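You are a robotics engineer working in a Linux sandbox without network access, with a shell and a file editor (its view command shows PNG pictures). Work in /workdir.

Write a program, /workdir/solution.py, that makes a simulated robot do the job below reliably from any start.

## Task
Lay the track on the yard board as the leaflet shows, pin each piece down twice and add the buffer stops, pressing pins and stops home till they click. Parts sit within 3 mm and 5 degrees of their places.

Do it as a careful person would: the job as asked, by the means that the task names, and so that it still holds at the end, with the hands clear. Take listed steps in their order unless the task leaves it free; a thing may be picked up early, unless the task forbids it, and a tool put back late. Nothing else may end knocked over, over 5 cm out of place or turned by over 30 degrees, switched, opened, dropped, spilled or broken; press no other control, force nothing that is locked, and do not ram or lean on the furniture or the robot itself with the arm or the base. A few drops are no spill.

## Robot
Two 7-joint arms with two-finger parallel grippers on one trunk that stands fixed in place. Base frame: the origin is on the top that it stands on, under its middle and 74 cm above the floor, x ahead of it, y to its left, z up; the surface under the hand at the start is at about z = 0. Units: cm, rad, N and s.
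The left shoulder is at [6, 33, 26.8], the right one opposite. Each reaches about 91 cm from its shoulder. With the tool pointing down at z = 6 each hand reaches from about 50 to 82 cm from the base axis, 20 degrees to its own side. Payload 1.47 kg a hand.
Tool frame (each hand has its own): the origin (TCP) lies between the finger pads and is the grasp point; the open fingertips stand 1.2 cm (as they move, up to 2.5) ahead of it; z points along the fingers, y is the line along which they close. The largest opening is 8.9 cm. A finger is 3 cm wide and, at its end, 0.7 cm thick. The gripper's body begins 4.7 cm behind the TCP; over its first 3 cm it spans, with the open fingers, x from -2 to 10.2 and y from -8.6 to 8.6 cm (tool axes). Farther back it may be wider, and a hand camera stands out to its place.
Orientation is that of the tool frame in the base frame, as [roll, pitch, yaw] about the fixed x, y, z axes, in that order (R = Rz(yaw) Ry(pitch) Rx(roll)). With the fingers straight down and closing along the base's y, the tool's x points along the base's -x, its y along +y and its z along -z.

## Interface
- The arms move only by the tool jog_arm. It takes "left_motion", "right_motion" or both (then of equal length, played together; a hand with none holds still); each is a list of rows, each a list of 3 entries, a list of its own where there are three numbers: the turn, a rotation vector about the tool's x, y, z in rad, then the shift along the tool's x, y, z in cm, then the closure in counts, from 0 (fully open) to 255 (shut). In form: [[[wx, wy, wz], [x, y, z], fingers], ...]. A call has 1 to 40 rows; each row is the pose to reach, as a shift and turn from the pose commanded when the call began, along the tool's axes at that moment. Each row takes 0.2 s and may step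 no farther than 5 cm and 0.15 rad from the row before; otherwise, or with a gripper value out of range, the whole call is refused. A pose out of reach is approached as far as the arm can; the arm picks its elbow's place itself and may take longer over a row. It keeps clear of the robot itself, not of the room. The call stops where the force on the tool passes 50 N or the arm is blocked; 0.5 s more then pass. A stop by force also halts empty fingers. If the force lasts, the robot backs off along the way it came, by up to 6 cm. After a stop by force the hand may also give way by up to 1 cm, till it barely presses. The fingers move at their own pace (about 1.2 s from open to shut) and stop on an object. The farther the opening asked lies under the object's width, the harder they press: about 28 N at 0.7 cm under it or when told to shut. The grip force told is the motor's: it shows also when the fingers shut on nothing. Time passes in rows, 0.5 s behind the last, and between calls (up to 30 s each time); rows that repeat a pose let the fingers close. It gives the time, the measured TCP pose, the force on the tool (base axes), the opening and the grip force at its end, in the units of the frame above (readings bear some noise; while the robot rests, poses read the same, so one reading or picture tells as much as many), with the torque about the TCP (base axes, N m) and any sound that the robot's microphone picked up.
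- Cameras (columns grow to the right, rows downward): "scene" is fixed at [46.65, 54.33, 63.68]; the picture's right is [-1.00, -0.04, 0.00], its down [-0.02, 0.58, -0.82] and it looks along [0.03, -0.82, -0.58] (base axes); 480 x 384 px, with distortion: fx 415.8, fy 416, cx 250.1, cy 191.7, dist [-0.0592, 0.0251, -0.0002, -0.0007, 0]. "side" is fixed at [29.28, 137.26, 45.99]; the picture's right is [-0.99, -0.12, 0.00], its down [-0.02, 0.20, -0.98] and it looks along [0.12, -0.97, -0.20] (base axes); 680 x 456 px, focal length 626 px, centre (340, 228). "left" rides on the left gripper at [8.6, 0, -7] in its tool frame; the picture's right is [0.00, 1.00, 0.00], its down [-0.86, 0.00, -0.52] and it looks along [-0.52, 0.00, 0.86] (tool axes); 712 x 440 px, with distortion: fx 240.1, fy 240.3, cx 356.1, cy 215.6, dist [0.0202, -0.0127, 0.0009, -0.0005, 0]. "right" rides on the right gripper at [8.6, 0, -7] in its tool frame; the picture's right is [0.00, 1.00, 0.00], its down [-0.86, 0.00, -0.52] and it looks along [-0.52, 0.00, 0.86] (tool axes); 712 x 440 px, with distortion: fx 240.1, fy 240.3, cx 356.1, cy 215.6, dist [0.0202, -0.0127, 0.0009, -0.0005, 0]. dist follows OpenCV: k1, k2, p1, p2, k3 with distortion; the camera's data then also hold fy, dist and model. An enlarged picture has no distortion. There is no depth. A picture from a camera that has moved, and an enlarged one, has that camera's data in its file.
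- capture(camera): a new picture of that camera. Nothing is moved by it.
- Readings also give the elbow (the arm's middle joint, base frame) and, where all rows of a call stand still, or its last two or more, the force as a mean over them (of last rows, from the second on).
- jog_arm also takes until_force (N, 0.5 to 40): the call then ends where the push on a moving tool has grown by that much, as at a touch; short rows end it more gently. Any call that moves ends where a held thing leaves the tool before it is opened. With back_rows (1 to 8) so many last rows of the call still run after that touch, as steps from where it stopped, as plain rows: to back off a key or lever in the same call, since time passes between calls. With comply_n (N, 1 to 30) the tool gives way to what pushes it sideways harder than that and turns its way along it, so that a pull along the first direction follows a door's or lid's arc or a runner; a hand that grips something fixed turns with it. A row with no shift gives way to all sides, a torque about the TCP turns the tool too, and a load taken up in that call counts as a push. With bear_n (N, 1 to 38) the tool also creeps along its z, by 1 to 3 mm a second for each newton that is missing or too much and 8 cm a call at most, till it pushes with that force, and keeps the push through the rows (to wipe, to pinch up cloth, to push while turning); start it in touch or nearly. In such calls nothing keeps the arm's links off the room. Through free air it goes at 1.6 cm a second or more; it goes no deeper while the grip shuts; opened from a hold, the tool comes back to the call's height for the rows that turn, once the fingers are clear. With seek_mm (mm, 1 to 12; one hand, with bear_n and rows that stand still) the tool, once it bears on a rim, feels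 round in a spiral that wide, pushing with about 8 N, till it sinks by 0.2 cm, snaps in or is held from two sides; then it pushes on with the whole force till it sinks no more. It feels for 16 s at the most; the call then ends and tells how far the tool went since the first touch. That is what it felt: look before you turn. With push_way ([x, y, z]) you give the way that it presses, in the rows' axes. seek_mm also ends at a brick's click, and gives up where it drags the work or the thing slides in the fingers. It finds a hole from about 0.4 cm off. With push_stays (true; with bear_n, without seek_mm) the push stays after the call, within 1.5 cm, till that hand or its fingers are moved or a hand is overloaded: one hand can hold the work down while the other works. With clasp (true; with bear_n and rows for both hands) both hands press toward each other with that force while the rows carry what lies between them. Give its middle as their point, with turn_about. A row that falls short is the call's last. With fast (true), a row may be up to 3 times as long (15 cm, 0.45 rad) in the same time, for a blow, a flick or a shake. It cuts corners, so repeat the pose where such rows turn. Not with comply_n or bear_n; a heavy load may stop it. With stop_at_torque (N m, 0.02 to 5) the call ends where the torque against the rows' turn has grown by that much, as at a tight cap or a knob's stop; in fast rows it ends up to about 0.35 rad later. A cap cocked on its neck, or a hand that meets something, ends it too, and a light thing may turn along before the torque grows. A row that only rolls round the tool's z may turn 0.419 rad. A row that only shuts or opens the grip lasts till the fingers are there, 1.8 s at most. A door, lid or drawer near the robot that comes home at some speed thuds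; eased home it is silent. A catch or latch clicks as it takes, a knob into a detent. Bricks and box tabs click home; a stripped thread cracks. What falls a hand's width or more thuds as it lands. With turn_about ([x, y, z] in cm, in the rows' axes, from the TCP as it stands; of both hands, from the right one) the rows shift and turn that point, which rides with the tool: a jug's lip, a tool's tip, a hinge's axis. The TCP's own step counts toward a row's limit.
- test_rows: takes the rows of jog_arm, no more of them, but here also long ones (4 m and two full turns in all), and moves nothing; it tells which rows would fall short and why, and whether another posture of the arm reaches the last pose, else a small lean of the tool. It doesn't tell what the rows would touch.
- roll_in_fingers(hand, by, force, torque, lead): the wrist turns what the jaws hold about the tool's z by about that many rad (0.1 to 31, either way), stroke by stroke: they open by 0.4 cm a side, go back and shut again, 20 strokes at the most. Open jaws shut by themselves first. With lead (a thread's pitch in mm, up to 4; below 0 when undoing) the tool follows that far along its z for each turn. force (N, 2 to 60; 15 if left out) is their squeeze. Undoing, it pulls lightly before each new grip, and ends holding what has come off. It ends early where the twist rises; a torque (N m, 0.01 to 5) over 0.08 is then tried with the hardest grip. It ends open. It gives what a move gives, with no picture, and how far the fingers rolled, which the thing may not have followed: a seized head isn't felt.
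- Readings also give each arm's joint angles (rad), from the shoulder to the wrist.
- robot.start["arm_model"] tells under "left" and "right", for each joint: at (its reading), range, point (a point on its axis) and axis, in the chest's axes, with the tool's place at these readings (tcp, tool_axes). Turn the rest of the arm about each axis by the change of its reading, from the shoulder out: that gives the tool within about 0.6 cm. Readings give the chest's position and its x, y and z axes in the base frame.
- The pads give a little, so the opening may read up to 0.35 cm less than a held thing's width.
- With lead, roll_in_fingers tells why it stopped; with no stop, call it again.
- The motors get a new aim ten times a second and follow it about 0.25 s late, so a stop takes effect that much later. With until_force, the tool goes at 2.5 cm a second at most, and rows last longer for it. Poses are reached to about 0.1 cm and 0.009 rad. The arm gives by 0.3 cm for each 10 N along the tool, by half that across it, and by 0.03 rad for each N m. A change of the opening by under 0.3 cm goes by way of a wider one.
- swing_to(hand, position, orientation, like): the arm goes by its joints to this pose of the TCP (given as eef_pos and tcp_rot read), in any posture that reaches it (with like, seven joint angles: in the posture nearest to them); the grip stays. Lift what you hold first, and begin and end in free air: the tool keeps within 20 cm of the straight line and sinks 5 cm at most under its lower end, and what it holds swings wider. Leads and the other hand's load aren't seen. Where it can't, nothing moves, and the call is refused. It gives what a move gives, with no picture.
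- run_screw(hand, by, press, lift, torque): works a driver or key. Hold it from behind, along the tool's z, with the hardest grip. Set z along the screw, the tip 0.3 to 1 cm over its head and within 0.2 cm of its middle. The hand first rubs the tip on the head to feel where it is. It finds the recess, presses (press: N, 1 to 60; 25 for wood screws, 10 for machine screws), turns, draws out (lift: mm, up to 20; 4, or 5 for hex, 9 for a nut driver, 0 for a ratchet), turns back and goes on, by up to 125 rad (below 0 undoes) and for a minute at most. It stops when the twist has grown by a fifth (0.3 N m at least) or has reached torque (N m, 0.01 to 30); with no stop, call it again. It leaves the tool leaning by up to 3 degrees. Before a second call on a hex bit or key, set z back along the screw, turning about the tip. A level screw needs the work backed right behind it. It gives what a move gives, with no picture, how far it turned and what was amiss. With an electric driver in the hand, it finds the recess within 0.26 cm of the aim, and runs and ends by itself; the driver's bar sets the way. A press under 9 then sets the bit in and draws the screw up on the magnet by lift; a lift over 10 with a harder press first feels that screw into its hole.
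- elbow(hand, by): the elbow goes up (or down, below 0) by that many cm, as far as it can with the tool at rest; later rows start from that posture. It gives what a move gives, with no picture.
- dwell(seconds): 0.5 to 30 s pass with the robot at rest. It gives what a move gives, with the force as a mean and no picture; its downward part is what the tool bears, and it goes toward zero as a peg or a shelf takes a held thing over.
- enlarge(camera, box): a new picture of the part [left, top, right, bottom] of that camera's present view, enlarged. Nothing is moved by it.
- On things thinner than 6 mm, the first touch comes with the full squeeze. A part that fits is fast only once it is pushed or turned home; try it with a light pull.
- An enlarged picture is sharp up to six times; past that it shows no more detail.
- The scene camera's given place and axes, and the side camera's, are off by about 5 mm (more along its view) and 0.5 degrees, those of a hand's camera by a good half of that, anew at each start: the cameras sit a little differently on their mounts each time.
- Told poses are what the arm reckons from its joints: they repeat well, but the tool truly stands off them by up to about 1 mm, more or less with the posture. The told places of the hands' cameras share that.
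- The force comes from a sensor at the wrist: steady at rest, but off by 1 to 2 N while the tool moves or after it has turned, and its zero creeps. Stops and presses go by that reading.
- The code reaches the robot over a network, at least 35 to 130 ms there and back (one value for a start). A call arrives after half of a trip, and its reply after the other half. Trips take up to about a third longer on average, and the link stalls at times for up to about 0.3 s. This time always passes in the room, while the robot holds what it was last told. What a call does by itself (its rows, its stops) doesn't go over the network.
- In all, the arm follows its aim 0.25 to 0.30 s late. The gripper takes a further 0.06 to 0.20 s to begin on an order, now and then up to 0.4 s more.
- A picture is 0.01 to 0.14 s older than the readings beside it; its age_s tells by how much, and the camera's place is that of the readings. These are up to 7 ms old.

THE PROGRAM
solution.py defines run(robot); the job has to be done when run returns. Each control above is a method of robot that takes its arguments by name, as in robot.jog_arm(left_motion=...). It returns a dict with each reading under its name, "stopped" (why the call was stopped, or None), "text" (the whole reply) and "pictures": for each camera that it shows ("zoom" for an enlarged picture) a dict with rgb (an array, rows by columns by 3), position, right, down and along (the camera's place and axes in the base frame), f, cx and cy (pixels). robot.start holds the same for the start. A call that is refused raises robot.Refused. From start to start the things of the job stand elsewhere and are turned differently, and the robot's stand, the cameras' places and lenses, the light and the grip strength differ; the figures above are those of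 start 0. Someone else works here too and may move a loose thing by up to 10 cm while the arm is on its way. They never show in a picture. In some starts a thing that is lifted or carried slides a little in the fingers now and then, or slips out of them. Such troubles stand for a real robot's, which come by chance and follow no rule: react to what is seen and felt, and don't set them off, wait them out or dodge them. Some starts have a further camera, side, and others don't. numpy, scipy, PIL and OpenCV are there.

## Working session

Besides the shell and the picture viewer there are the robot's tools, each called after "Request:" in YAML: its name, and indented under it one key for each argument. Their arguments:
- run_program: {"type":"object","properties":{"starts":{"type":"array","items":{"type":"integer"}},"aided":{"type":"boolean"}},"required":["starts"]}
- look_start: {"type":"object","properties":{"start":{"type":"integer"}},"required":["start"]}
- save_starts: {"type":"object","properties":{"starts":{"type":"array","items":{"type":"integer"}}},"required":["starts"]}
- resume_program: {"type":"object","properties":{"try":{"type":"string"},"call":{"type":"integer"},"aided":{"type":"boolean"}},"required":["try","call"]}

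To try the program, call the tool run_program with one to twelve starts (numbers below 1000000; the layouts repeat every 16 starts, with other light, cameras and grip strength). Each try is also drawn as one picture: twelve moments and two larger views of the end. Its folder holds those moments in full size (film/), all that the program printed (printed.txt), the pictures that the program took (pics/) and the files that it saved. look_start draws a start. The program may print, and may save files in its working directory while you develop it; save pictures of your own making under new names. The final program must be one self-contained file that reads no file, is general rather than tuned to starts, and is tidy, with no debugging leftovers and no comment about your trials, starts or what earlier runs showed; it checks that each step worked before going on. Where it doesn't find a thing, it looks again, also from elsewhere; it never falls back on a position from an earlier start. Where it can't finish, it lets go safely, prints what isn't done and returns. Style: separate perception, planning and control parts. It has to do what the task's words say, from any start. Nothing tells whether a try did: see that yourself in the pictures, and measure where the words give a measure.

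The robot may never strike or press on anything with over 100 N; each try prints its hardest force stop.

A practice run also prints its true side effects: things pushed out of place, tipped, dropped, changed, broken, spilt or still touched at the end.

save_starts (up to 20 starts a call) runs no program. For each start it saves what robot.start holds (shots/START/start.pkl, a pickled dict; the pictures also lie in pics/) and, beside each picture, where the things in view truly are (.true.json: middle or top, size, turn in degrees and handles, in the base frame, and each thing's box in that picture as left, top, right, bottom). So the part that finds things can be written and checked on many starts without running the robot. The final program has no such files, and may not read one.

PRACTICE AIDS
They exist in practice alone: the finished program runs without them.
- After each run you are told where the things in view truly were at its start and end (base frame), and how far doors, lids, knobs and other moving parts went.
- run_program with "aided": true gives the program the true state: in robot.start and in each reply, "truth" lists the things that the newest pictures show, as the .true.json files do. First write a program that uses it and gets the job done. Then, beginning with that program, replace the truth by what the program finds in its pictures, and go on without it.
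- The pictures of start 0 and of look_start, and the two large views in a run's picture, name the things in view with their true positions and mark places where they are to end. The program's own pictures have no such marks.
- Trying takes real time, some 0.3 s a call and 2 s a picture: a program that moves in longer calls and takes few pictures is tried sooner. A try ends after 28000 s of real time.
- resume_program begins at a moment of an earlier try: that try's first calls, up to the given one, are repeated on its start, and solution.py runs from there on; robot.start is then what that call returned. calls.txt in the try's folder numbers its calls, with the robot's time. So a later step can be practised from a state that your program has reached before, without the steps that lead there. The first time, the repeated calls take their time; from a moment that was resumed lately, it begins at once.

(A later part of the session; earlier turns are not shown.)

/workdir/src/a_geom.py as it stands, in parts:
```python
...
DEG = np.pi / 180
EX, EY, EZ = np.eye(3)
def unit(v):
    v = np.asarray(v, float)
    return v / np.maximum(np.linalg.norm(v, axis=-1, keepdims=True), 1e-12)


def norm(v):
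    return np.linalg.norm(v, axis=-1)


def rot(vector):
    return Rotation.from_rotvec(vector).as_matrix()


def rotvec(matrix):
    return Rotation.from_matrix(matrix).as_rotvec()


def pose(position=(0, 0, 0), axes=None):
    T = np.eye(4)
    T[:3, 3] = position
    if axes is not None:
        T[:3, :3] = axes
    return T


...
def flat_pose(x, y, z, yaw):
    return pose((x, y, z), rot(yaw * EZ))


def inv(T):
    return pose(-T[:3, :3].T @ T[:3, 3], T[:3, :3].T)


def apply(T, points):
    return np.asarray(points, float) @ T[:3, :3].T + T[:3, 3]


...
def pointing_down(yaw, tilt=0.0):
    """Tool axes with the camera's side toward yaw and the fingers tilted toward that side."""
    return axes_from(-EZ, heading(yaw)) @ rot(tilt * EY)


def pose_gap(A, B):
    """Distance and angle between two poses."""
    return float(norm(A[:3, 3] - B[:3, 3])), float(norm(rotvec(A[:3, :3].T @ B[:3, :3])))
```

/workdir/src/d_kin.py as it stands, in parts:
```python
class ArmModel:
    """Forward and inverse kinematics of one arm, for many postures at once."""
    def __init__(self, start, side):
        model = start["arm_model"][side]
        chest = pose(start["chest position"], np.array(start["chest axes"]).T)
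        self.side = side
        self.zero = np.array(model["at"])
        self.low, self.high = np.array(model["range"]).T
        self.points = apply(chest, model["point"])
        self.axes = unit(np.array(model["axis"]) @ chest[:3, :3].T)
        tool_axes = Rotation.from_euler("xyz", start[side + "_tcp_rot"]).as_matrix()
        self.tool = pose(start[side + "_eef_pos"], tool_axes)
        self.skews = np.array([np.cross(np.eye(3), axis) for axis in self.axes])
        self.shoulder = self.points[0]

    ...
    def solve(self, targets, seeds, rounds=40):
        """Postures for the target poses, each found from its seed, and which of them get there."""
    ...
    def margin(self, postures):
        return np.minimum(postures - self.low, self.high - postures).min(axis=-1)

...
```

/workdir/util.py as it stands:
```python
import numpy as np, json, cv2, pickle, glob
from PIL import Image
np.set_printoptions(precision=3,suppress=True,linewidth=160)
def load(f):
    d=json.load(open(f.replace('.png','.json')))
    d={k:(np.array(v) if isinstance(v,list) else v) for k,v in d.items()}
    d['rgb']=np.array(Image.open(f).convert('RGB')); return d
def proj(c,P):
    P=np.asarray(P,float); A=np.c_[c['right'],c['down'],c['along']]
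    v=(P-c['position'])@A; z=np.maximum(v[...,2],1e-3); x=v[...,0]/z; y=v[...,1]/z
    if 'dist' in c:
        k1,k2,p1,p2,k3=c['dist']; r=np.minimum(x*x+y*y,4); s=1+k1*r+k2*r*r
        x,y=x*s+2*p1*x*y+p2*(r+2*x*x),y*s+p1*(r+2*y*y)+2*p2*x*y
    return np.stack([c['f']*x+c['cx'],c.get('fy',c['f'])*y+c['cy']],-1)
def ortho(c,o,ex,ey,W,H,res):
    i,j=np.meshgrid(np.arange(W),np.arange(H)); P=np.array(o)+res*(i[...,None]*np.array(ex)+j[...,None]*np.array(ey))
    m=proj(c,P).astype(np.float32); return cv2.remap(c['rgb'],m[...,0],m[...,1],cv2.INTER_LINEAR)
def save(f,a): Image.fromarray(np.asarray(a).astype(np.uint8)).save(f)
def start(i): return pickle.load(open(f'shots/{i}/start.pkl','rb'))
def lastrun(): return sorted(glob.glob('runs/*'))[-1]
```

View /workdir/v/a.png

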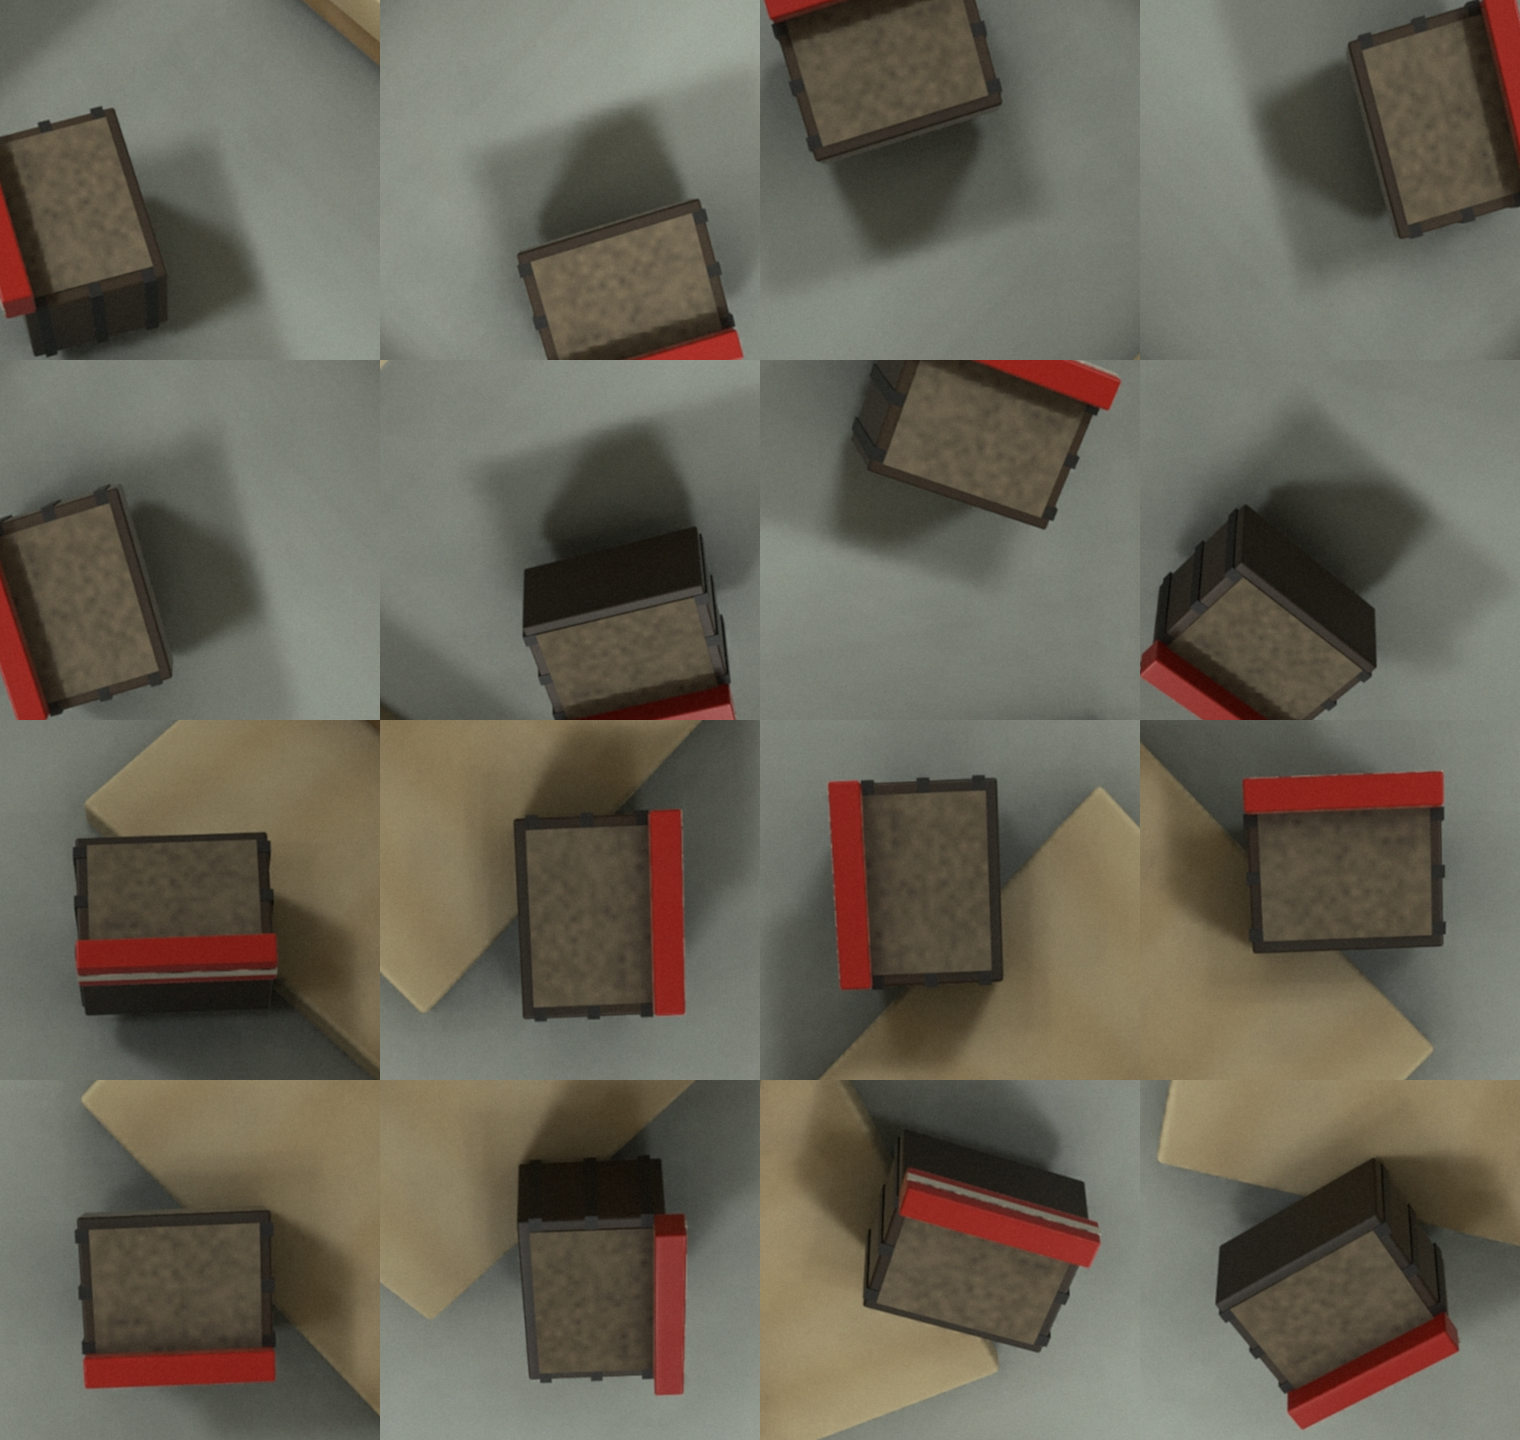

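```bash
cd /workdir; cat >> util.py <<'E'
def ray(c,px):
    K=np.array([[c['f'],0,c['cx']],[0,c.get('fy',c['f']),c['cy']],[0,0,1]])
    n=cv2.undistortPoints(np.array(px,float).reshape(-1,1,2),K,np.array(c.get('dist',np.zeros(5)),float)).reshape(-1,2)
    d=np.c_[n,np.ones(len(n))]@np.c_[c['right'],c['down'],c['along']].T
    return d/np.linalg.norm(d,axis=1,keepdims=True)
def wire(c,segs,box,s):
    l,t,r,b=box; im=cv2.resize(c['rgb'][t:b,l:r],None,fx=s,fy=s,interpolation=cv2.INTER_CUBIC)
    im=(255*(im/255.)**.7).astype(np.uint8)
    for P in segs:
        q=(proj(c,P)-[l,t])*s
        cv2.polylines(im,[np.round(q*16).astype(np.int32)],False,(0,255,0),1,cv2.LINE_AA,4)
    return im
def boxsegs(lo,hi):
    import itertools
    C=[np.where(k,hi,lo) for k in itertools.product((0,1),repeat=3)]
    return [np.array([a,b]) for i,a in enumerate(C) for b in C[:i] if (a!=b).sum()==1]
E
python3 -c "
from util import *
ims=[]
segs=boxsegs([-8,-2.5,8.5],[8,2.5,11])+[np.array([[5*np.cos(a),5*np.sin(a),z] for a in np.linspace(0,6.3,30)]) for z in (0,4)]+[np.array([[0,0,11],[-20,0,60]])]
for i,cam in ((1,'side'),(12,'scene'),(7,'scene'),(5,'scene'),(10,'side')):
    c=start(i)['pictures'][cam]; p=proj(c,[0,0,10]); h=int(16*c['f']/np.linalg.norm(c['position']))
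    c['rgb']=np.pad(c['rgb'],((200,200),(200,200),(0,0)));c['cx']+=200;c['cy']+=200;p=p.astype(int)+200
    ims.append(cv2.resize(wire(c,segs,[p[0]-h,p[1]-h,p[0]+h,p[1]+h],3),(320,320)))
top=np.hstack(ims); ims=[]
u=np.array([-.7071,.7071,0]);v=np.array([-.7071,-.7071,0])
for i,cam,B,u0 in ((4,'scene',[43.9,-31.1,0],-28),(4,'side',[43.9,-31.1,0],-28),(1,'side',[36.8,-31.1,0],-28),(5,'side',[47.4,-41.7,0],-13),(15,'scene',[47.4,-41.7,0],-13)):
    c=start(i)['pictures'][cam]; o=np.array(B)+u0*u+11*v; s=29.7*(v*.5+np.array([0,0,.866]))
    p=proj(c,o+21*u+s/2); h=int(30*c['f']/np.linalg.norm(c['position']-o))
    c['rgb']=np.pad(c['rgb'],((200,200),(200,200),(0,0)));c['cx']+=200;c['cy']+=200;p=p.astype(int)+200
    ims.append(cv2.resize(wire(c,[np.array([o,o+42*u,o+42*u+s,o+s,o])],[p[0]-h,p[1]-h,p[0]+h,p[1]+h],1.5),(320,320)))
save('v/a.png',np.vstack([top,np.hstack(ims)]))
"
```

```text
(no output)
```

View /workdir/v/a.png

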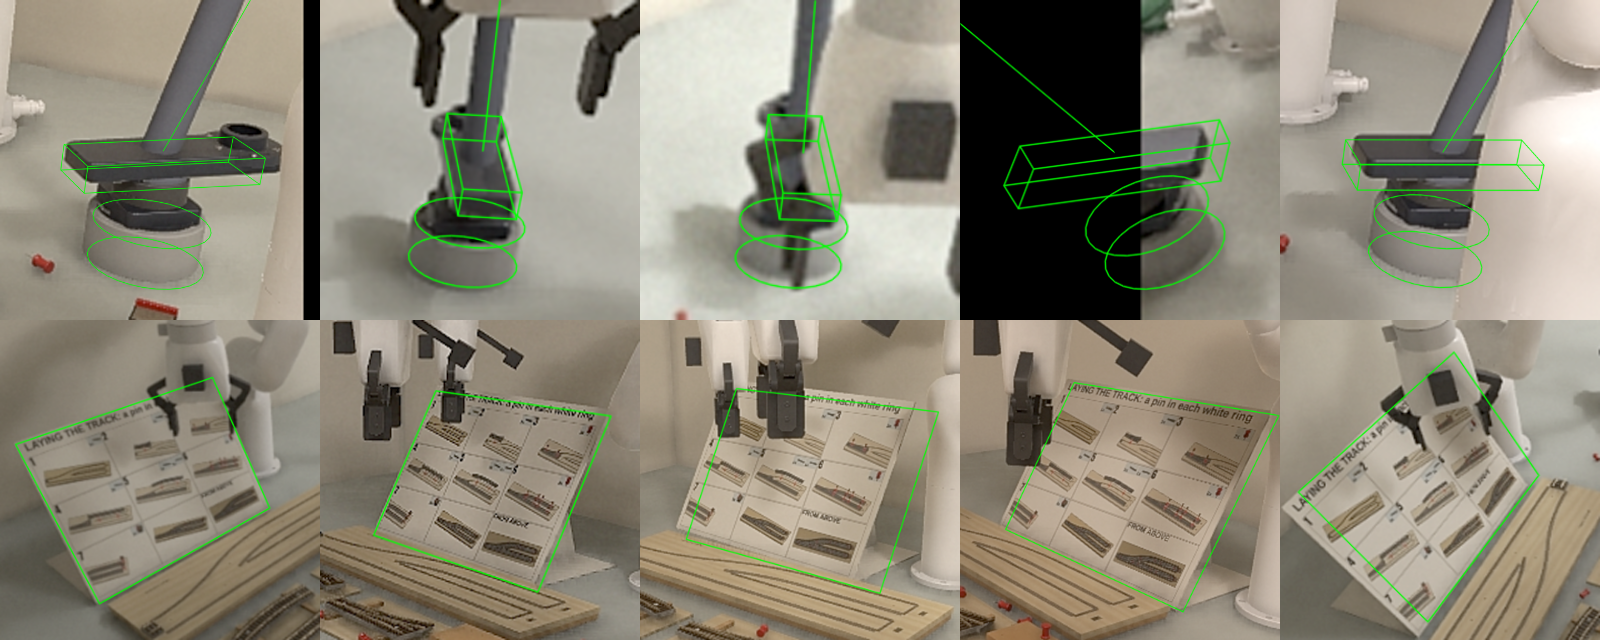

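```bash
cd /workdir; cat >> src/a_geom.py <<'E'
class Box:
    """A solid block, given by its lowest and highest corner in some frame."""

    def __init__(self, frame, low, high):
        low, high = np.array(low, float), np.array(high, float)
        self.frame = frame @ pose((low + high) / 2)
        self.half = (high - low) / 2

    def distance(self, points):
        """Distance from the surface, below zero inside."""
        out = np.abs((points - self.frame[:3, 3]) @ self.frame[:3, :3]) - self.half
        return norm(np.maximum(out, 0)) + np.minimum(out.max(axis=-1), 0)


def distance_to(boxes, points):
    nearest = np.full(np.shape(points)[:-1], 1e3)
    for box in boxes:
        nearest = np.minimum(nearest, box.distance(points))
    return nearest


class Trouble(Exception):
    """A step did not work out; the job looks again and has another go."""


E
cat > src/c0_view.py <<'E'
# ======================================================================================
# Perception
# ======================================================================================

class View:
    """A picture together with its camera."""

    def __init__(self, picture, correction=np.eye(4)):
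        self.rgb = np.asarray(picture["rgb"], np.float32)
        self.height, self.width = self.rgb.shape[:2]
        axes = np.column_stack([picture["right"], picture["down"], picture["along"]])
        self.told = pose(picture["position"], Rotation.from_matrix(axes).as_matrix())
        self.frame = self.told @ correction
        self.focal = np.array([picture["f"], picture.get("fy", picture["f"])])
        self.centre = np.array([picture["cx"], picture["cy"]]) - 0.5
        self.dist = np.array(picture.get("dist", np.zeros(5)), float)
        self.tool = None
        self.opening = None

    @property
    def eye(self):
        return self.frame[:3, 3]

    def project(self, points, frame=None):
        local = apply(inv(self.frame if frame is None else frame), points)
        depth = np.maximum(local[..., 2], 1e-3)
        x, y = local[..., 0] / depth, local[..., 1] / depth
        if self.dist.any():
            k1, k2, p1, p2, _ = self.dist
            x, y = np.clip(x, -5, 5), np.clip(y, -5, 5)
            r2 = np.minimum(x * x + y * y, 3.5)
            gain = 1 + k1 * r2 + k2 * r2 * r2
            x, y = (x * gain + 2 * p1 * x * y + p2 * (r2 + 2 * x * x),
                    y * gain + 2 * p2 * x * y + p1 * (r2 + 2 * y * y))
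        return np.stack([x, y], axis=-1) * self.focal + self.centre

    def rays(self, pixels):
        flat = (np.asarray(pixels, float).reshape(-1, 1, 2) - self.centre) / self.focal
        if self.dist.any():
            flat = cv2.undistortPoints(flat, np.eye(3), self.dist)
        rays = unit(np.column_stack([flat[:, 0], np.ones(len(flat))])) @ self.frame[:3, :3].T
        return rays.reshape(np.shape(pixels)[:-1] + (3,))

    def on_level(self, pixels, z):
        """Where the rays of these pixels meet the level z."""
        rays = self.rays(pixels)
        return self.eye + rays * ((z - self.eye[2]) / np.minimum(rays[..., 2:], -1e-3))

    def scale(self, point):
        """Pixels per cm at that point."""
        return self.focal[0] / max((point - self.eye) @ self.frame[:3, 2], 1.0)

    def holds(self, pixels, border=0):
        x, y = pixels[..., 0], pixels[..., 1]
        return (x >= border) & (x <= self.width - 1 - border) & (y >= border) & (y <= self.height - 1 - border)


def sample(image, pixels):
    return ndimage.map_coordinates(image, [pixels[..., 1], pixels[..., 0]], order=1, mode="nearest")


E
cat > src/d1_plan.py <<'E'
def hand_spheres(opening):
    """Coarse spheres (x, y, z, radius) round a hand and its camera, in the tool frame."""
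    half = opening / 2
    spheres = [(8.8, 0, -7.3, 2.4), (6.8, 0, -11, 1.2), (4.5, 0, -15, 1.2), (-5.4, 0, -10.5, 2.6),
               (-5.4, 0, -13, 2.6), (0, 0, -17, 4.6), (0, 0, -21, 4.6)]
    for side in (-1, 1):
        spheres += [(0, side * (half + 0.4), 0.5, 2.0), (0, side * (half + 1), -2.0, 2.0),
                    (0, side * (3.5 + 0.7 * half), -5.5, 2.2), (0, side * 2.4, -8, 3.8), (0, side * 2.2, -12.5, 4.2)]
    return np.array(spheres)


def arm_spheres(model, postures, opening):
    """Centres and radii of spheres round the upper arm, forearm, wrist and hand."""
    tools, points, axes = model.forward(postures)
    shoulder, upper, elbow, wrist = (points[:, j] for j in (1, 2, 3, 4))
    along = axes[:, 4] * np.sign(np.sum(axes[:, 4] * (wrist - elbow), axis=1, keepdims=True))
    forward = tools[:, :3, 2]
    hub = points[:, 6] + forward * np.sum((wrist - points[:, 6]) * forward, axis=1, keepdims=True)
    links = [(0.55 * shoulder + 0.45 * upper, 6.5), (0.25 * shoulder + 0.75 * upper, 6.5), (upper, 5.5),
             (elbow, 9.0), (wrist - 26 * along, 6.0), (wrist - 19 * along, 5.0), (wrist - 13 * along, 5.0),
             (wrist - 7 * along, 6.0), (wrist, 7.5), (hub, 5.0)]
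    hand = hand_spheres(opening)
    centres = hand[:, :3] @ tools[:, :3, :3].transpose(0, 2, 1) + tools[:, None, :3, 3]
    return (np.concatenate([np.stack([centre for centre, _ in links], axis=1), centres], axis=1),
            np.concatenate([[radius for _, radius in links], hand[:, 3]]))


LINK_SPHERES = 10
ROBOT_STAND = [Box(pose(), (-5, -5, 0), (5, 5, 9)), Box(pose(), (-11, -3.5, 8.5), (8.2, 3.5, 12)),
               Box(pose((0, 0, 11), rot(-20 * DEG * EY)), (-2.5, -2.5, 0), (2.5, 2.5, 80))]


def room_behind(bench):
    """The leaflet and the wall; bench is the board's frame with y pointing toward the leaflet."""
    leaflet = bench @ pose((0, 10.5, 0), rot(-30 * DEG * EX))
    return [Box(leaflet, (-42, 0, 0), (42, 1, 31)), Box(bench, (-200, 49, 0), (200, 90, 200))]


class Planner:
    """Chooses postures for one arm, and ways between them that keep clear of the room and the other arm."""

    def __init__(self, model):
        self.model = model
        self.room = list(ROBOT_STAND)
        self.columns = [model.shoulder, model.shoulder * (1, -1, 1)]

    def clearance(self, postures, opening, other=None, floor=None):
        """The least gap for each posture. other: the other arm's spheres; floor: the level to stay above."""
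        centres, radii = arm_spheres(self.model, postures, opening)
        gaps = distance_to(self.room, centres) - radii
        gaps[:, :LINK_SPHERES] = np.minimum(gaps, centres[..., 2] - radii - 6)[:, :LINK_SPHERES] - 1
        if floor is not None:
            gaps = np.minimum(gaps, centres[..., 2] - radii - floor)
        for column, first in zip(self.columns, (7, 0)):
            offset = centres - column
            offset[..., 2] = np.maximum(offset[..., 2], 0)
            girth = np.interp(centres[..., 2], (12, 20), (6.5, 9.5))
            gaps[:, first:] = np.minimum(gaps, norm(offset) - girth - radii)[:, first:]
        least = gaps.min(axis=1)
        own = norm(centres[:, :7, None] - centres[:, None, LINK_SPHERES:]) - radii[:7, None] - radii[LINK_SPHERES:]
        least = np.minimum(least, own.min(axis=(1, 2)) + 1)
        if other is not None:
            apart = norm(centres[:, :, None] - other[0]) - radii[:, None] - other[1]
            least = np.minimum(least, apart.min(axis=(1, 2)))
        return least

    def options(self, chains, current, opening):
        """Ways to run through chains of tool poses: (cost, chain's number, first posture), the best first."""
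        seeds = [np.vstack([self.model.seeds(chain[0]), current]) for chain in chains]
        number = np.repeat(np.arange(len(chains)), len(seeds[0]))
        q, first, cost = np.vstack(seeds), None, np.zeros(len(number))
        chains = np.array(chains)
        for step in range(chains.shape[1]):
            q, good = self.model.solve(chains[number, step], q)
            first = q if first is None else first
            good &= (self.model.margin(q) > 0.1) & (np.abs(q - first).max(axis=1) < 2.2)
            q, first, number, cost = q[good], first[good], number[good], cost[good]
            if not len(q):
                return []
            gap, dexterity = self.clearance(q, opening), self.model.dexterity(q)
            strain = (8 * np.maximum(0, 0.4 - self.model.margin(q)) + 0.5 * np.maximum(0, 3 - gap)
                      + 30 * np.maximum(0, 0.2 - dexterity) + 0.8 * np.abs(q[:, 2]) + 0.3 * np.abs(q[:, 4]))
            good = (gap > 0.3) & (dexterity > 0.07)
            q, first, number, cost = q[good], first[good], number[good], np.maximum(cost, strain)[good]
            if not len(q):
                return []
        cost = cost + 0.2 * np.abs(first - current).max(axis=1)
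        return [(cost[k], number[k], first[k]) for k in np.argsort(cost)]

    def route(self, start, goal, opening, other, floor):
        """Postures to swing through, one after the other, or None if no clear way is found."""
        ends = np.array([start, goal])
        end_gaps = np.minimum(self.clearance(ends, opening, other, floor) - 0.3, 1.0)

        def is_clear(stops):
            legs = [np.linspace(a, b, 3 + int(np.abs(a - b).max() / 0.1)) for a, b in zip(stops, stops[1:])]
            path = np.vstack(legs)
            tools = self.model.forward(path)[0]
            away = [norm(tools[:, :3, 3] - end[:3, 3]) for end in (tools[0], tools[-1])]
            wanted = np.minimum(1.0, np.minimum(end_gaps[0] + 0.1 * away[0], end_gaps[1] + 0.1 * away[1]))
            return all(map(self.can_swing, legs)) and np.all(self.clearance(path, opening, other, floor) >= wanted)

        if is_clear(ends):
            return [goal]
        for shares in ([0.5], [0.0], [1.0], [0.25, 0.75], [0.0, 1.0], [0.0, 0.5, 1.0]):
            seeds = np.array([start + share * (goal - start) for share in shares])
            tools = self.model.forward(seeds)[0]
            for lift, draw in ((0, 0), (5, 0), (10, 0), (8, 0.4), (18, 0), (16, 0.5), (10, 1), (22, 1)):
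                targets = tools.copy()
                roomy = self.model.shoulder * (1, 0.7, 0) + (38, 0, 0)
                targets[:, :2, 3] += draw * (roomy - tools[:, :3, 3])[:, :2]
                targets[:, 2, 3] += lift
                vias, good = self.model.solve(targets, seeds)
                if good.all() and is_clear(np.vstack([start, vias, goal])):
                    return list(vias) + [goal]
        return None

    def can_swing(self, leg):
        """Whether the tool keeps near enough to the straight line for a swing to be accepted."""
        places = self.model.forward(leg)[0][:, :3, 3]
        line = np.linspace(places[0], places[-1], len(places))
        return norm(places - line).max() < 16 and places[:, 2].min() > line[:, 2].min() - 3.5


E
cat > src/e0_hand.py <<'E'
# ======================================================================================
# Control
# ======================================================================================

class Link:
    """The line to the robot, which keeps the newest readings."""

    def __init__(self, robot):
        self.robot = robot
        self.readings = dict(robot.start)

    def call(self, name, **arguments):
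        try:
            reply = getattr(self.robot, name)(**arguments)
        except self.robot.Refused as refusal:
            raise Trouble(f"{name} was refused: {refusal}") from None
        self.readings.update(reply)
        return reply


class Hand:
    """One arm with its gripper and its camera."""

    def __init__(self, link, side):
        start = link.robot.start
        self.link, self.side, self.other = link, side, None
        self.planner = Planner(ArmModel(start, side))
        self.lens = View(start["pictures"][side])
        self.told_mount = inv(self.tool) @ self.lens.told
        self.correction = np.eye(4)
        self.aim = self.tool
        self.asked_opening = self.opening

    def reading(self, name):
        return np.array(self.link.readings[f"{self.side}_{name}"], float)

    @property
    def tool(self):
        return pose(self.reading("eef_pos"), Rotation.from_euler("xyz", self.reading("tcp_rot")).as_matrix())

    @property
    def posture(self):
        return self.reading("joint angles")

    @property
    def opening(self):
        return float(self.reading("grip_width"))

    @property
    def force(self):
        return self.reading("force")

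    @property
    def mount(self):
        return self.told_mount @ self.correction

    def spheres(self):
        centres, radii = arm_spheres(self.planner.model, self.posture, self.opening)
        return centres[0], radii

    def look(self, point=None, radius=None):
        """A picture: the whole view, or enlarged to show that radius round a point."""
        if point is None:
            picture = self.link.call("capture", camera=self.side)["pictures"][self.side]
        else:
            lens = self.lens
            lens.frame = self.tool @ self.mount
            size = np.array([lens.width, lens.height])
            half = size * np.clip(radius * lens.scale(point) / lens.height, 1 / 12, 0.49)
            middle = np.clip(lens.project(point), half, size - half)
            box = [int(round(edge)) for edge in (*(middle - half), *(middle + half))]
            picture = self.link.call("enlarge", camera=self.side, box=box)["pictures"]["zoom"]
        view = View(picture, self.correction)
        view.tool, view.opening = self.tool, self.opening
        return view

    def move(self, *targets, step=3.0, wait=0, **options):
        """Go through the poses in straight lines, step cm a row, and stand still for wait more rows."""
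        counts = int(round(255 * np.clip(1 - self.asked_opening / FULL_OPENING, 0, 1)))
        rows, last = [], self.aim
        for target in targets or [self.aim]:
            length, angle = pose_gap(last, target)
            count = int(max(1, np.ceil(length / step), np.ceil(angle / 0.12)))
            change = inv(last) @ target
            for share in np.arange(1, count + 1) / count:
                row = inv(self.aim) @ last @ pose(share * change[:3, 3], rot(share * rotvec(change[:3, :3])))
                rows.append([rotvec(row[:3, :3]).tolist(), row[:3, 3].tolist(), counts])
            last = target
        reply = self.link.call("jog_arm", **{self.side + "_motion": rows + rows[-1:] * wait}, **options)
        fell_short = "out of reach" in reply["text"]
        self.aim = self.tool if reply["stopped"] or fell_short or "bear_n" in options else last
        if fell_short or (reply["stopped"] and not options):
            raise Trouble(f"the {self.side} hand did not get there: {reply['stopped'] or 'out of reach'}")
        return reply

    def grip(self, opening):
        self.asked_opening = opening
        self.move(wait=1)
        return self.opening

    def settle(self, target, tolerance=0.04, tries=3):
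        """Go to a pose, and take out what the joints' play leaves over."""
        self.move(target)
        for _ in range(tries):
            error = target[:3, 3] - self.tool[:3, 3]
            if norm(error) < tolerance:
                break
            self.move(pose(0.8 * error) @ self.aim)

    def choose(self, chains, costs=None):
        """The number of the chain of poses that suits the arm best."""
        options = self.planner.options(chains, self.posture, self.opening)
        if not options:
            raise Trouble(f"the {self.side} arm has no posture for that")
        costs = np.zeros(len(chains)) if costs is None else costs
        return sorted(options, key=lambda option: option[0] + costs[option[1]])

    def travel(self, chains, costs=None, floor=TRAVEL_FLOOR):
        """Swing to the first pose of the best of these chains of poses, and return that chain's number."""
        options = self.choose(chains, costs)
        for may_ask_room in (True, False):
            for _, number, goal in options[:2 if may_ask_room else 12]:
                other = self.other.spheres()
                if self.planner.clearance(goal, self.opening, other)[0] < 0.3:
                    continue
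                route = self.planner.route(self.posture, goal, self.opening, other, floor)
                if route:
                    for posture in route:
                        self.swing(posture)
                    return number
            if may_ask_room and not self.making_room:
                self.other.make_room()
        raise Trouble(f"the {self.side} arm finds no clear way")

    making_room = False

    def make_room(self):
        """Go to this arm's own side, out of the other one's way."""
        place = self.planner.model.shoulder * (1, 1, 0) + ((32, 0, 20) if self.side == "left" else (46, -6, 20))
        self.making_room = True
        try:
            self.travel([[pose(place, pointing_down(yaw))] for yaw in np.arange(8) * 45 * DEG])
        finally:
            self.making_room = False

    def swing(self, posture):
        target = self.planner.model.forward(posture)[0][0]
        reply = self.link.call("swing_to", hand=self.side, position=target[:3, 3].tolist(), like=posture.tolist(),
                               orientation=Rotation.from_matrix(target[:3, :3]).as_euler("xyz").tolist())
        self.aim = self.tool if reply["stopped"] else target
        if reply["stopped"]:
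            raise Trouble(f"the {self.side} arm's swing ended early: {reply['stopped']}")


E
cat > src/b_parts.py <<'E'
FULL_OPENING = 8.9
TRAVEL_FLOOR = 7.0


def fingertip(opening):
    """How far the fingertips stand ahead of the TCP; the fingers swing on 5.5 cm links."""
    return float(np.sqrt(5.5 ** 2 - (opening / 2 - 0.9) ** 2) - 3.0)


E
cat > exp/dbg.py <<'E'
import time,pickle
np.set_printoptions(precision=2,suppress=True,linewidth=250)
LOG=open('log.txt','w')
def log(*a): print(*a,file=LOG,flush=True)
_call=Link.call
NCALL=[0]
def _c(self,name,**k):
    NCALL[0]+=1; t=time.time()
    try: r=_call(self,name,**k)
    except Trouble as e: log('#',NCALL[0],'REFUSED',e); raise
    h=k.get('hand') or k.get('camera') or ('left' if 'left_motion' in k else 'right')
    if name in('capture','enlarge'):
        p=r['pictures']['zoom' if name=='enlarge' else h]
        R=self.readings
        pickle.dump(dict(cam=h,pic={a:b for a,b in p.items() if a!='rgb'},sig=int(np.asarray(p['rgb'],np.int64).sum()),read={a:b for a,b in R.items() if a.startswith(('left_','right_'))},truth=r.get('truth')),open('v%04d.pkl'%NCALL[0],'wb'))
        log('#',NCALL[0],name,h,k.get('box',''))
    elif name!='test_rows':
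        log('#',NCALL[0],name[:5],h[0],'t',r['time'],r[h+'_eef_pos'],'F',r[h+'_force'],'w',r[h+'_grip_width'],r[h+'_grip_force'],{a:b for a,b in k.items() if a in('until_force','bear_n','seek_mm','comply_n')} or '',r['stopped'] or '',[l for l in r['text'].split('\n') if not l.startswith(('left_','right_','time','chest','stopped','hardest','stops so')) and 'joints allow' not in l] or '')
    return r
Link.call=_c
def mkhands(robot):
    link=Link(robot); L,R=Hand(link,'left'),Hand(link,'right'); L.other=R; R.other=L
    return link,L,R
def viewpose(h,c,dist,yaw,tilt=31.2,up=.3):
    R=pointing_down(yaw*DEG,tilt*DEG); A=R@h.mount[:3,:3]
    return pose(np.array(c)-dist*unit(A@[0,-up,1])-R@h.mount[:3,3],R)
E
cat > exp/e3.py <<'E'
def run(robot):
    link,L,R=mkhands(robot)
    t=[t for t in robot.start['truth'] if t['name']=='yard board'][0]
    B=flat_pose(*t['centre'][:2],0,135*DEG)
    for h in (L,R): h.planner.room+=room_behind(B)
    L.make_room()
    def shot(h,uv,z,dist,yaw,tilt,radius=None):
        c=apply(B,[*uv,z]); t=time.time()
        try: h.travel([[viewpose(h,c,dist,yaw,tilt)]])
        except Trouble as e: log('skip',uv,yaw,tilt,e); return
        if radius: h.look(c,radius)
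        else: h.look()
    for yaw,tilt in ((200,10),(-90,0),(-45,40),(0,25),(70,20)):
        for uv in ((-17,0),(0,0),(18,0),(30,-17),(10,-18),(-14,-18)):
            shot(R,uv,3,28,yaw,tilt,11)
    R.make_room()
    for w in (8.9,6,3.3,1.2):
        R.grip(w); R.look(); R.look(apply(R.tool,[0,0,1.5]),1.8+w*.35)
E
cat src/a_geom.py src/b_parts.py src/c0_view.py src/d_kin.py src/d1_plan.py src/e0_hand.py exp/dbg.py exp/e3.py > solution.py
```

```text
(no output)
```

Request:
run_program:
  starts: [12,9]
  aided: true

```text
start 12: the program ran to its end; ended at 82 s after 73 calls; force stops 0; side effects: none; picture: runs/007_start12/film.png
truly, at the start (base frame, cm): yard board middle [47.4, -41.7, 1.6], turned 135.0 degrees; ballasted track point middle [51.8, -20.9, 1.8], turned 135.0 degrees; ballasted straight track middle [85.4, -48.5, 1.8], turned 131.0 degrees; ballasted straight track middle [72.7, -33.8, 1.8], turned 131.0 degrees; ballasted curved track middle [67.4, -38.4, 1.8], turned 131.0 degrees; ballasted straight track middle [80.2, -53.1, 1.8], turned 131.0 degrees; push pin middle [47.6, -2.1, 0.6], turned 67.0 degrees; push pin middle [45.7, 0.1, 0.6], turned -64.0 degrees; push pin middle [49.5, -28.1, 1.2], turned 53.0 degrees; push pin middle [30.2, -4.3, 2.5], turned 18.0 degrees; push pin middle [21.1, -4.6, 0.6], turned -48.0 degrees; push pin middle [24.7, 6.1, 0.6], turned -10.0 degrees; push pin middle [48.3, -24.7, 1.2], turned -31.0 degrees; push pin middle [36.6, -13.9, 2.5], turned -117.0 degrees; push pin middle [39.1, -0.5, 1.5], turned 135.0 degrees; push pin middle [39.9, -3.4, 1.2], turned -11.0 degrees
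truly, at the end (base frame, cm): yard board middle [47.4, -41.7, 1.6], turned 135.0 degrees; ballasted track point middle [51.8, -20.9, 1.8], turned 135.0 degrees; ballasted straight track middle [85.4, -48.5, 1.8], turned 131.0 degrees; ballasted straight track middle [72.7, -33.8, 1.8], turned 131.0 degrees; ballasted curved track middle [67.4, -38.4, 1.8], turned 131.0 degrees; ballasted straight track middle [80.2, -53.1, 1.8], turned 131.0 degrees; push pin middle [47.6, -2.1, 0.6], turned 67.0 degrees; push pin middle [45.7, 0.1, 0.6], turned -64.0 degrees; push pin middle [49.5, -28.1, 1.2], turned 53.0 degrees; push pin middle [30.2, -4.3, 2.5], turned 18.0 degrees; push pin middle [21.1, -4.6, 0.6], turned -48.0 degrees; push pin middle [24.7, 6.1, 0.6], turned -10.0 degrees; push pin middle [48.3, -24.7, 1.2], turned -31.0 degrees; push pin middle [36.6, -13.9, 2.5], turned -117.0 degrees; push pin middle [39.1, -0.5, 1.5], turned 135.0 degrees; push pin middle [39.9, -3.4, 1.2], turned -11.0 degrees

start 9: the program ran to its end; ended at 79 s after 73 calls; force stops 0; side effects: none; picture: runs/007_start9/film.png
truly, at the start (base frame, cm): yard board middle [47.4, -41.7, 1.6], turned 135.0 degrees; ballasted track point middle [51.8, -20.9, 1.8], turned 135.0 degrees; ballasted straight track middle [86.0, -47.5, 1.8], turned 140.0 degrees; ballasted straight track middle [71.2, -35.0, 1.8], turned 140.0 degrees; ballasted curved track middle [66.7, -40.3, 1.8], turned 140.0 degrees; ballasted straight track middle [81.5, -52.9, 1.8], turned 140.0 degrees; push pin middle [44.9, -0.6, 0.6], turned 0.0 degrees; push pin middle [62.6, -20.5, 0.6], turned 54.0 degrees; push pin middle [49.5, -10.0, 1.2], turned 47.0 degrees; push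 pin middle [53.0, -30.5, 1.2], turned -153.0 degrees; push pin middle [13.1, -0.3, 0.6], turned 133.0 degrees; push pin middle [37.0, -0.4, 1.7], turned 66.0 degrees; push pin middle [43.6, -11.3, 1.2], turned 63.0 degrees; push pin middle [23.1, 5.0, 0.6], turned 47.0 degrees; push pin middle [27.7, -15.9, 0.6], turned 75.0 degrees; push pin middle [26.1, -14.0, 0.6], turned -129.0 degrees
truly, at the end (base frame, cm): yard board middle [47.4, -41.7, 1.6], turned 135.0 degrees; ballasted track point middle [51.8, -20.9, 1.8], turned 135.0 degrees; ballasted straight track middle [86.0, -47.5, 1.8], turned 140.0 degrees; ballasted straight track middle [71.2, -35.0, 1.8], turned 140.0 degrees; ballasted curved track middle [66.7, -40.3, 1.8], turned 140.0 degrees; ballasted straight track middle [81.5, -52.9, 1.8], turned 140.0 degrees; push pin middle [44.9, -0.6, 0.6], turned 0.0 degrees; push pin middle [62.6, -20.5, 0.6], turned 54.0 degrees; push pin middle [49.5, -10.0, 1.2], turned 47.0 degrees; push pin middle [53.0, -30.5, 1.2], turned -153.0 degrees; push pin middle [13.1, -0.3, 0.6], turned 133.0 degrees; push pin middle [37.0, -0.4, 1.7], turned 66.0 degrees; push pin middle [43.6, -11.3, 1.2], turned 63.0 degrees; push pin middle [23.1, 5.0, 0.6], turned 47.0 degrees; push pin middle [27.7, -15.9, 0.6], turned 75.0 degrees; push pin middle [26.1, -14.0, 0.6], turned -129.0 degrees
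```

```bash
cd /workdir; d=$(ls -d runs/* | tail -1); grep -v enlarge $d/log.txt | cut -c1-160 | grep -E "skip|REF|stop|\['" ; ls -d runs/*
```

```text
skip (-14, -18) 200 10 the right arm has no posture for that
skip (18, 0) 0 25 the right arm has no posture for that
runs/002_start12
runs/003_start15
runs/004_start12
runs/006_start12
runs/007_start12
runs/007_start9
```

```bash
cd /workdir; cat > lib.py <<'E'
import glob,pickle,os,sys,time,json
from PIL import Image
for _f in sorted(glob.glob('/workdir/src/*.py')): exec(compile(open(_f).read(),_f,'exec'))
np.set_printoptions(precision=3,suppress=True,linewidth=200)
def save(f,a): Image.fromarray(np.clip(np.asarray(a),0,255).astype(np.uint8)).save(f)
def start(i): return pickle.load(open(f'shots/{i}/start.pkl','rb'))
def toolof(r,h): return pose(r[h+'_eef_pos'],Rotation.from_euler('xyz',r[h+'_tcp_rot']).as_matrix())
def views(d,only=None):
    ix=f'{d}/index.json'
    if not os.path.exists(ix): json.dump({str(int(np.array(Image.open(f).convert('RGB'),np.int64).sum())):f for f in glob.glob(d+'/pics/*.png')},open(ix,'w'))
    sig=json.load(open(ix)); out={}
    for f in sorted(glob.glob(d+'/v*.pkl')):
        n=int(f[-8:-4])
        if only is not None and n not in only: continue
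        r=pickle.load(open(f,'rb'))
        if str(r['sig']) not in sig: continue
        r['pic']['rgb']=np.array(Image.open(sig[str(r['sig'])]).convert('RGB')); v=View(r['pic'],r.get('corr',np.eye(4))); v.cam=r['cam']; v.truth=r['truth']; v.read=r['read']; v.n=n
        if v.cam in('left','right'): v.tool=toolof(r['read'],v.cam); v.opening=r['read'][v.cam+'_grip_width']
        out[n]=v
    return out
def ortho(v,F,x0,x1,y0,y1,z,res):
    X,Y=np.meshgrid(np.arange(x0,x1,res),np.arange(y1,y0,-res)); m=v.project(apply(F,np.stack([X,Y,X*0+z],-1))).astype(np.float32)
    return cv2.remap(v.rgb,m[...,0],m[...,1],cv2.INTER_LINEAR)
def grid(ims,n):
    h=max(i.shape[0] for i in ims);w=max(i.shape[1] for i in ims)
    M=np.zeros((h*((len(ims)+n-1)//n),w*n,3),np.uint8)
    for k,i in enumerate(ims): M[k//n*h:k//n*h+i.shape[0],k%n*w:k%n*w+i.shape[1]]=np.clip(i if i.ndim==3 else i[...,None],0,255)
    return M
def label(im,t): 
    im=np.ascontiguousarray(np.clip(im,0,255).astype(np.uint8)); cv2.putText(im,str(t),(3,14),0,.5,(0,255,255),1,cv2.LINE_AA); return im
E
mv src/d_kin.py src/d0_kin.py
python3 -c "
from lib import *
V=views('runs/007_start12')
for n,v in list(V.items())[::3]:
    M=inv(v.tool)@v.told; print(n,M[:3,3],M[:3,2],M[:3,0],v.focal,v.centre)
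print(len(V),list(V))
B=flat_pose(47.4,-41.7,0,135*DEG)
L=list(V.values())
a=np.median([np.where(o.sum(2,keepdims=True)>0,o,np.nan) for o in [ortho(v,B,-5,50,-32,0,.6,.04) for v in L[:1]]],0)
save('v/a.png',grid([label(cv2.resize(v.rgb,None,fx=.4,fy=.4,interpolation=cv2.INTER_AREA),v.n) for v in L],6))
"
```

```text
3 [ 8.626  0.12  -6.963] [-0.518 -0.     0.855] [-0.001  1.    -0.   ] [541.1 541.1] [355.2 382.2]
10 [ 8.632  0.107 -6.998] [-0.518 -0.001  0.855] [-0.002  1.    -0.   ] [539.4 539.4] [356.3 383.9]
17 [ 8.544  0.039 -7.033] [-0.518 -0.001  0.856] [-0.001  1.     0.001] [539.4 539.4] [356.3 381.6]
23 [ 8.54  0.07 -7.01] [-0.518 -0.002  0.855] [-0.     1.     0.002] [537.6 537.6] [355.1 384.4]
29 [ 8.545 -0.027 -7.077] [-0.518 -0.001  0.856] [-0.001  1.     0.001] [541.1 541.1] [355.2 382.2]
35 [ 8.58  -0.025 -7.077] [-0.517 -0.001  0.856] [-0.002  1.    -0.   ] [541.1 541.1] [355.2 384.4]
41 [ 8.575 -0.075 -6.993] [-0.517 -0.002  0.856] [-0.001  1.     0.002] [541.1 541.1] [357.3 383.3]
48 [ 8.618 -0.131 -7.06 ] [-0.515 -0.001  0.857] [-0.     1.     0.001] [535.8 535.8] [356.3 386.2]
54 [ 8.704 -0.064 -6.985] [-0.516 -0.     0.857] [0. 1. 0.] [539.4 539.4] [356.3 383.9]
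60 [ 8.679 -0.097 -6.963] [-0.516  0.001  0.856] [-0.     1.    -0.001] [539.2 539.2] [354.1 382.7]
66 [ 8.721 -0.057 -7.004] [-0.517  0.001  0.856] [-0.001  1.    -0.002] [240.1 240.3] [355.6 215.1]
70 [ 8.721 -0.057 -7.014] [-0.517  0.001  0.856] [-0.001  1.    -0.002] [883.8 883.8] [362.9  -2. ]
36 [3, 5, 7, 10, 12, 15, 17, 19, 21, 23, 25, 27, 29, 31, 33, 35, 37, 39, 41, 44, 46, 48, 50, 52, 54, 56, 58, 60, 63, 64, 66, 67, 69, 70, 72, 73]
```

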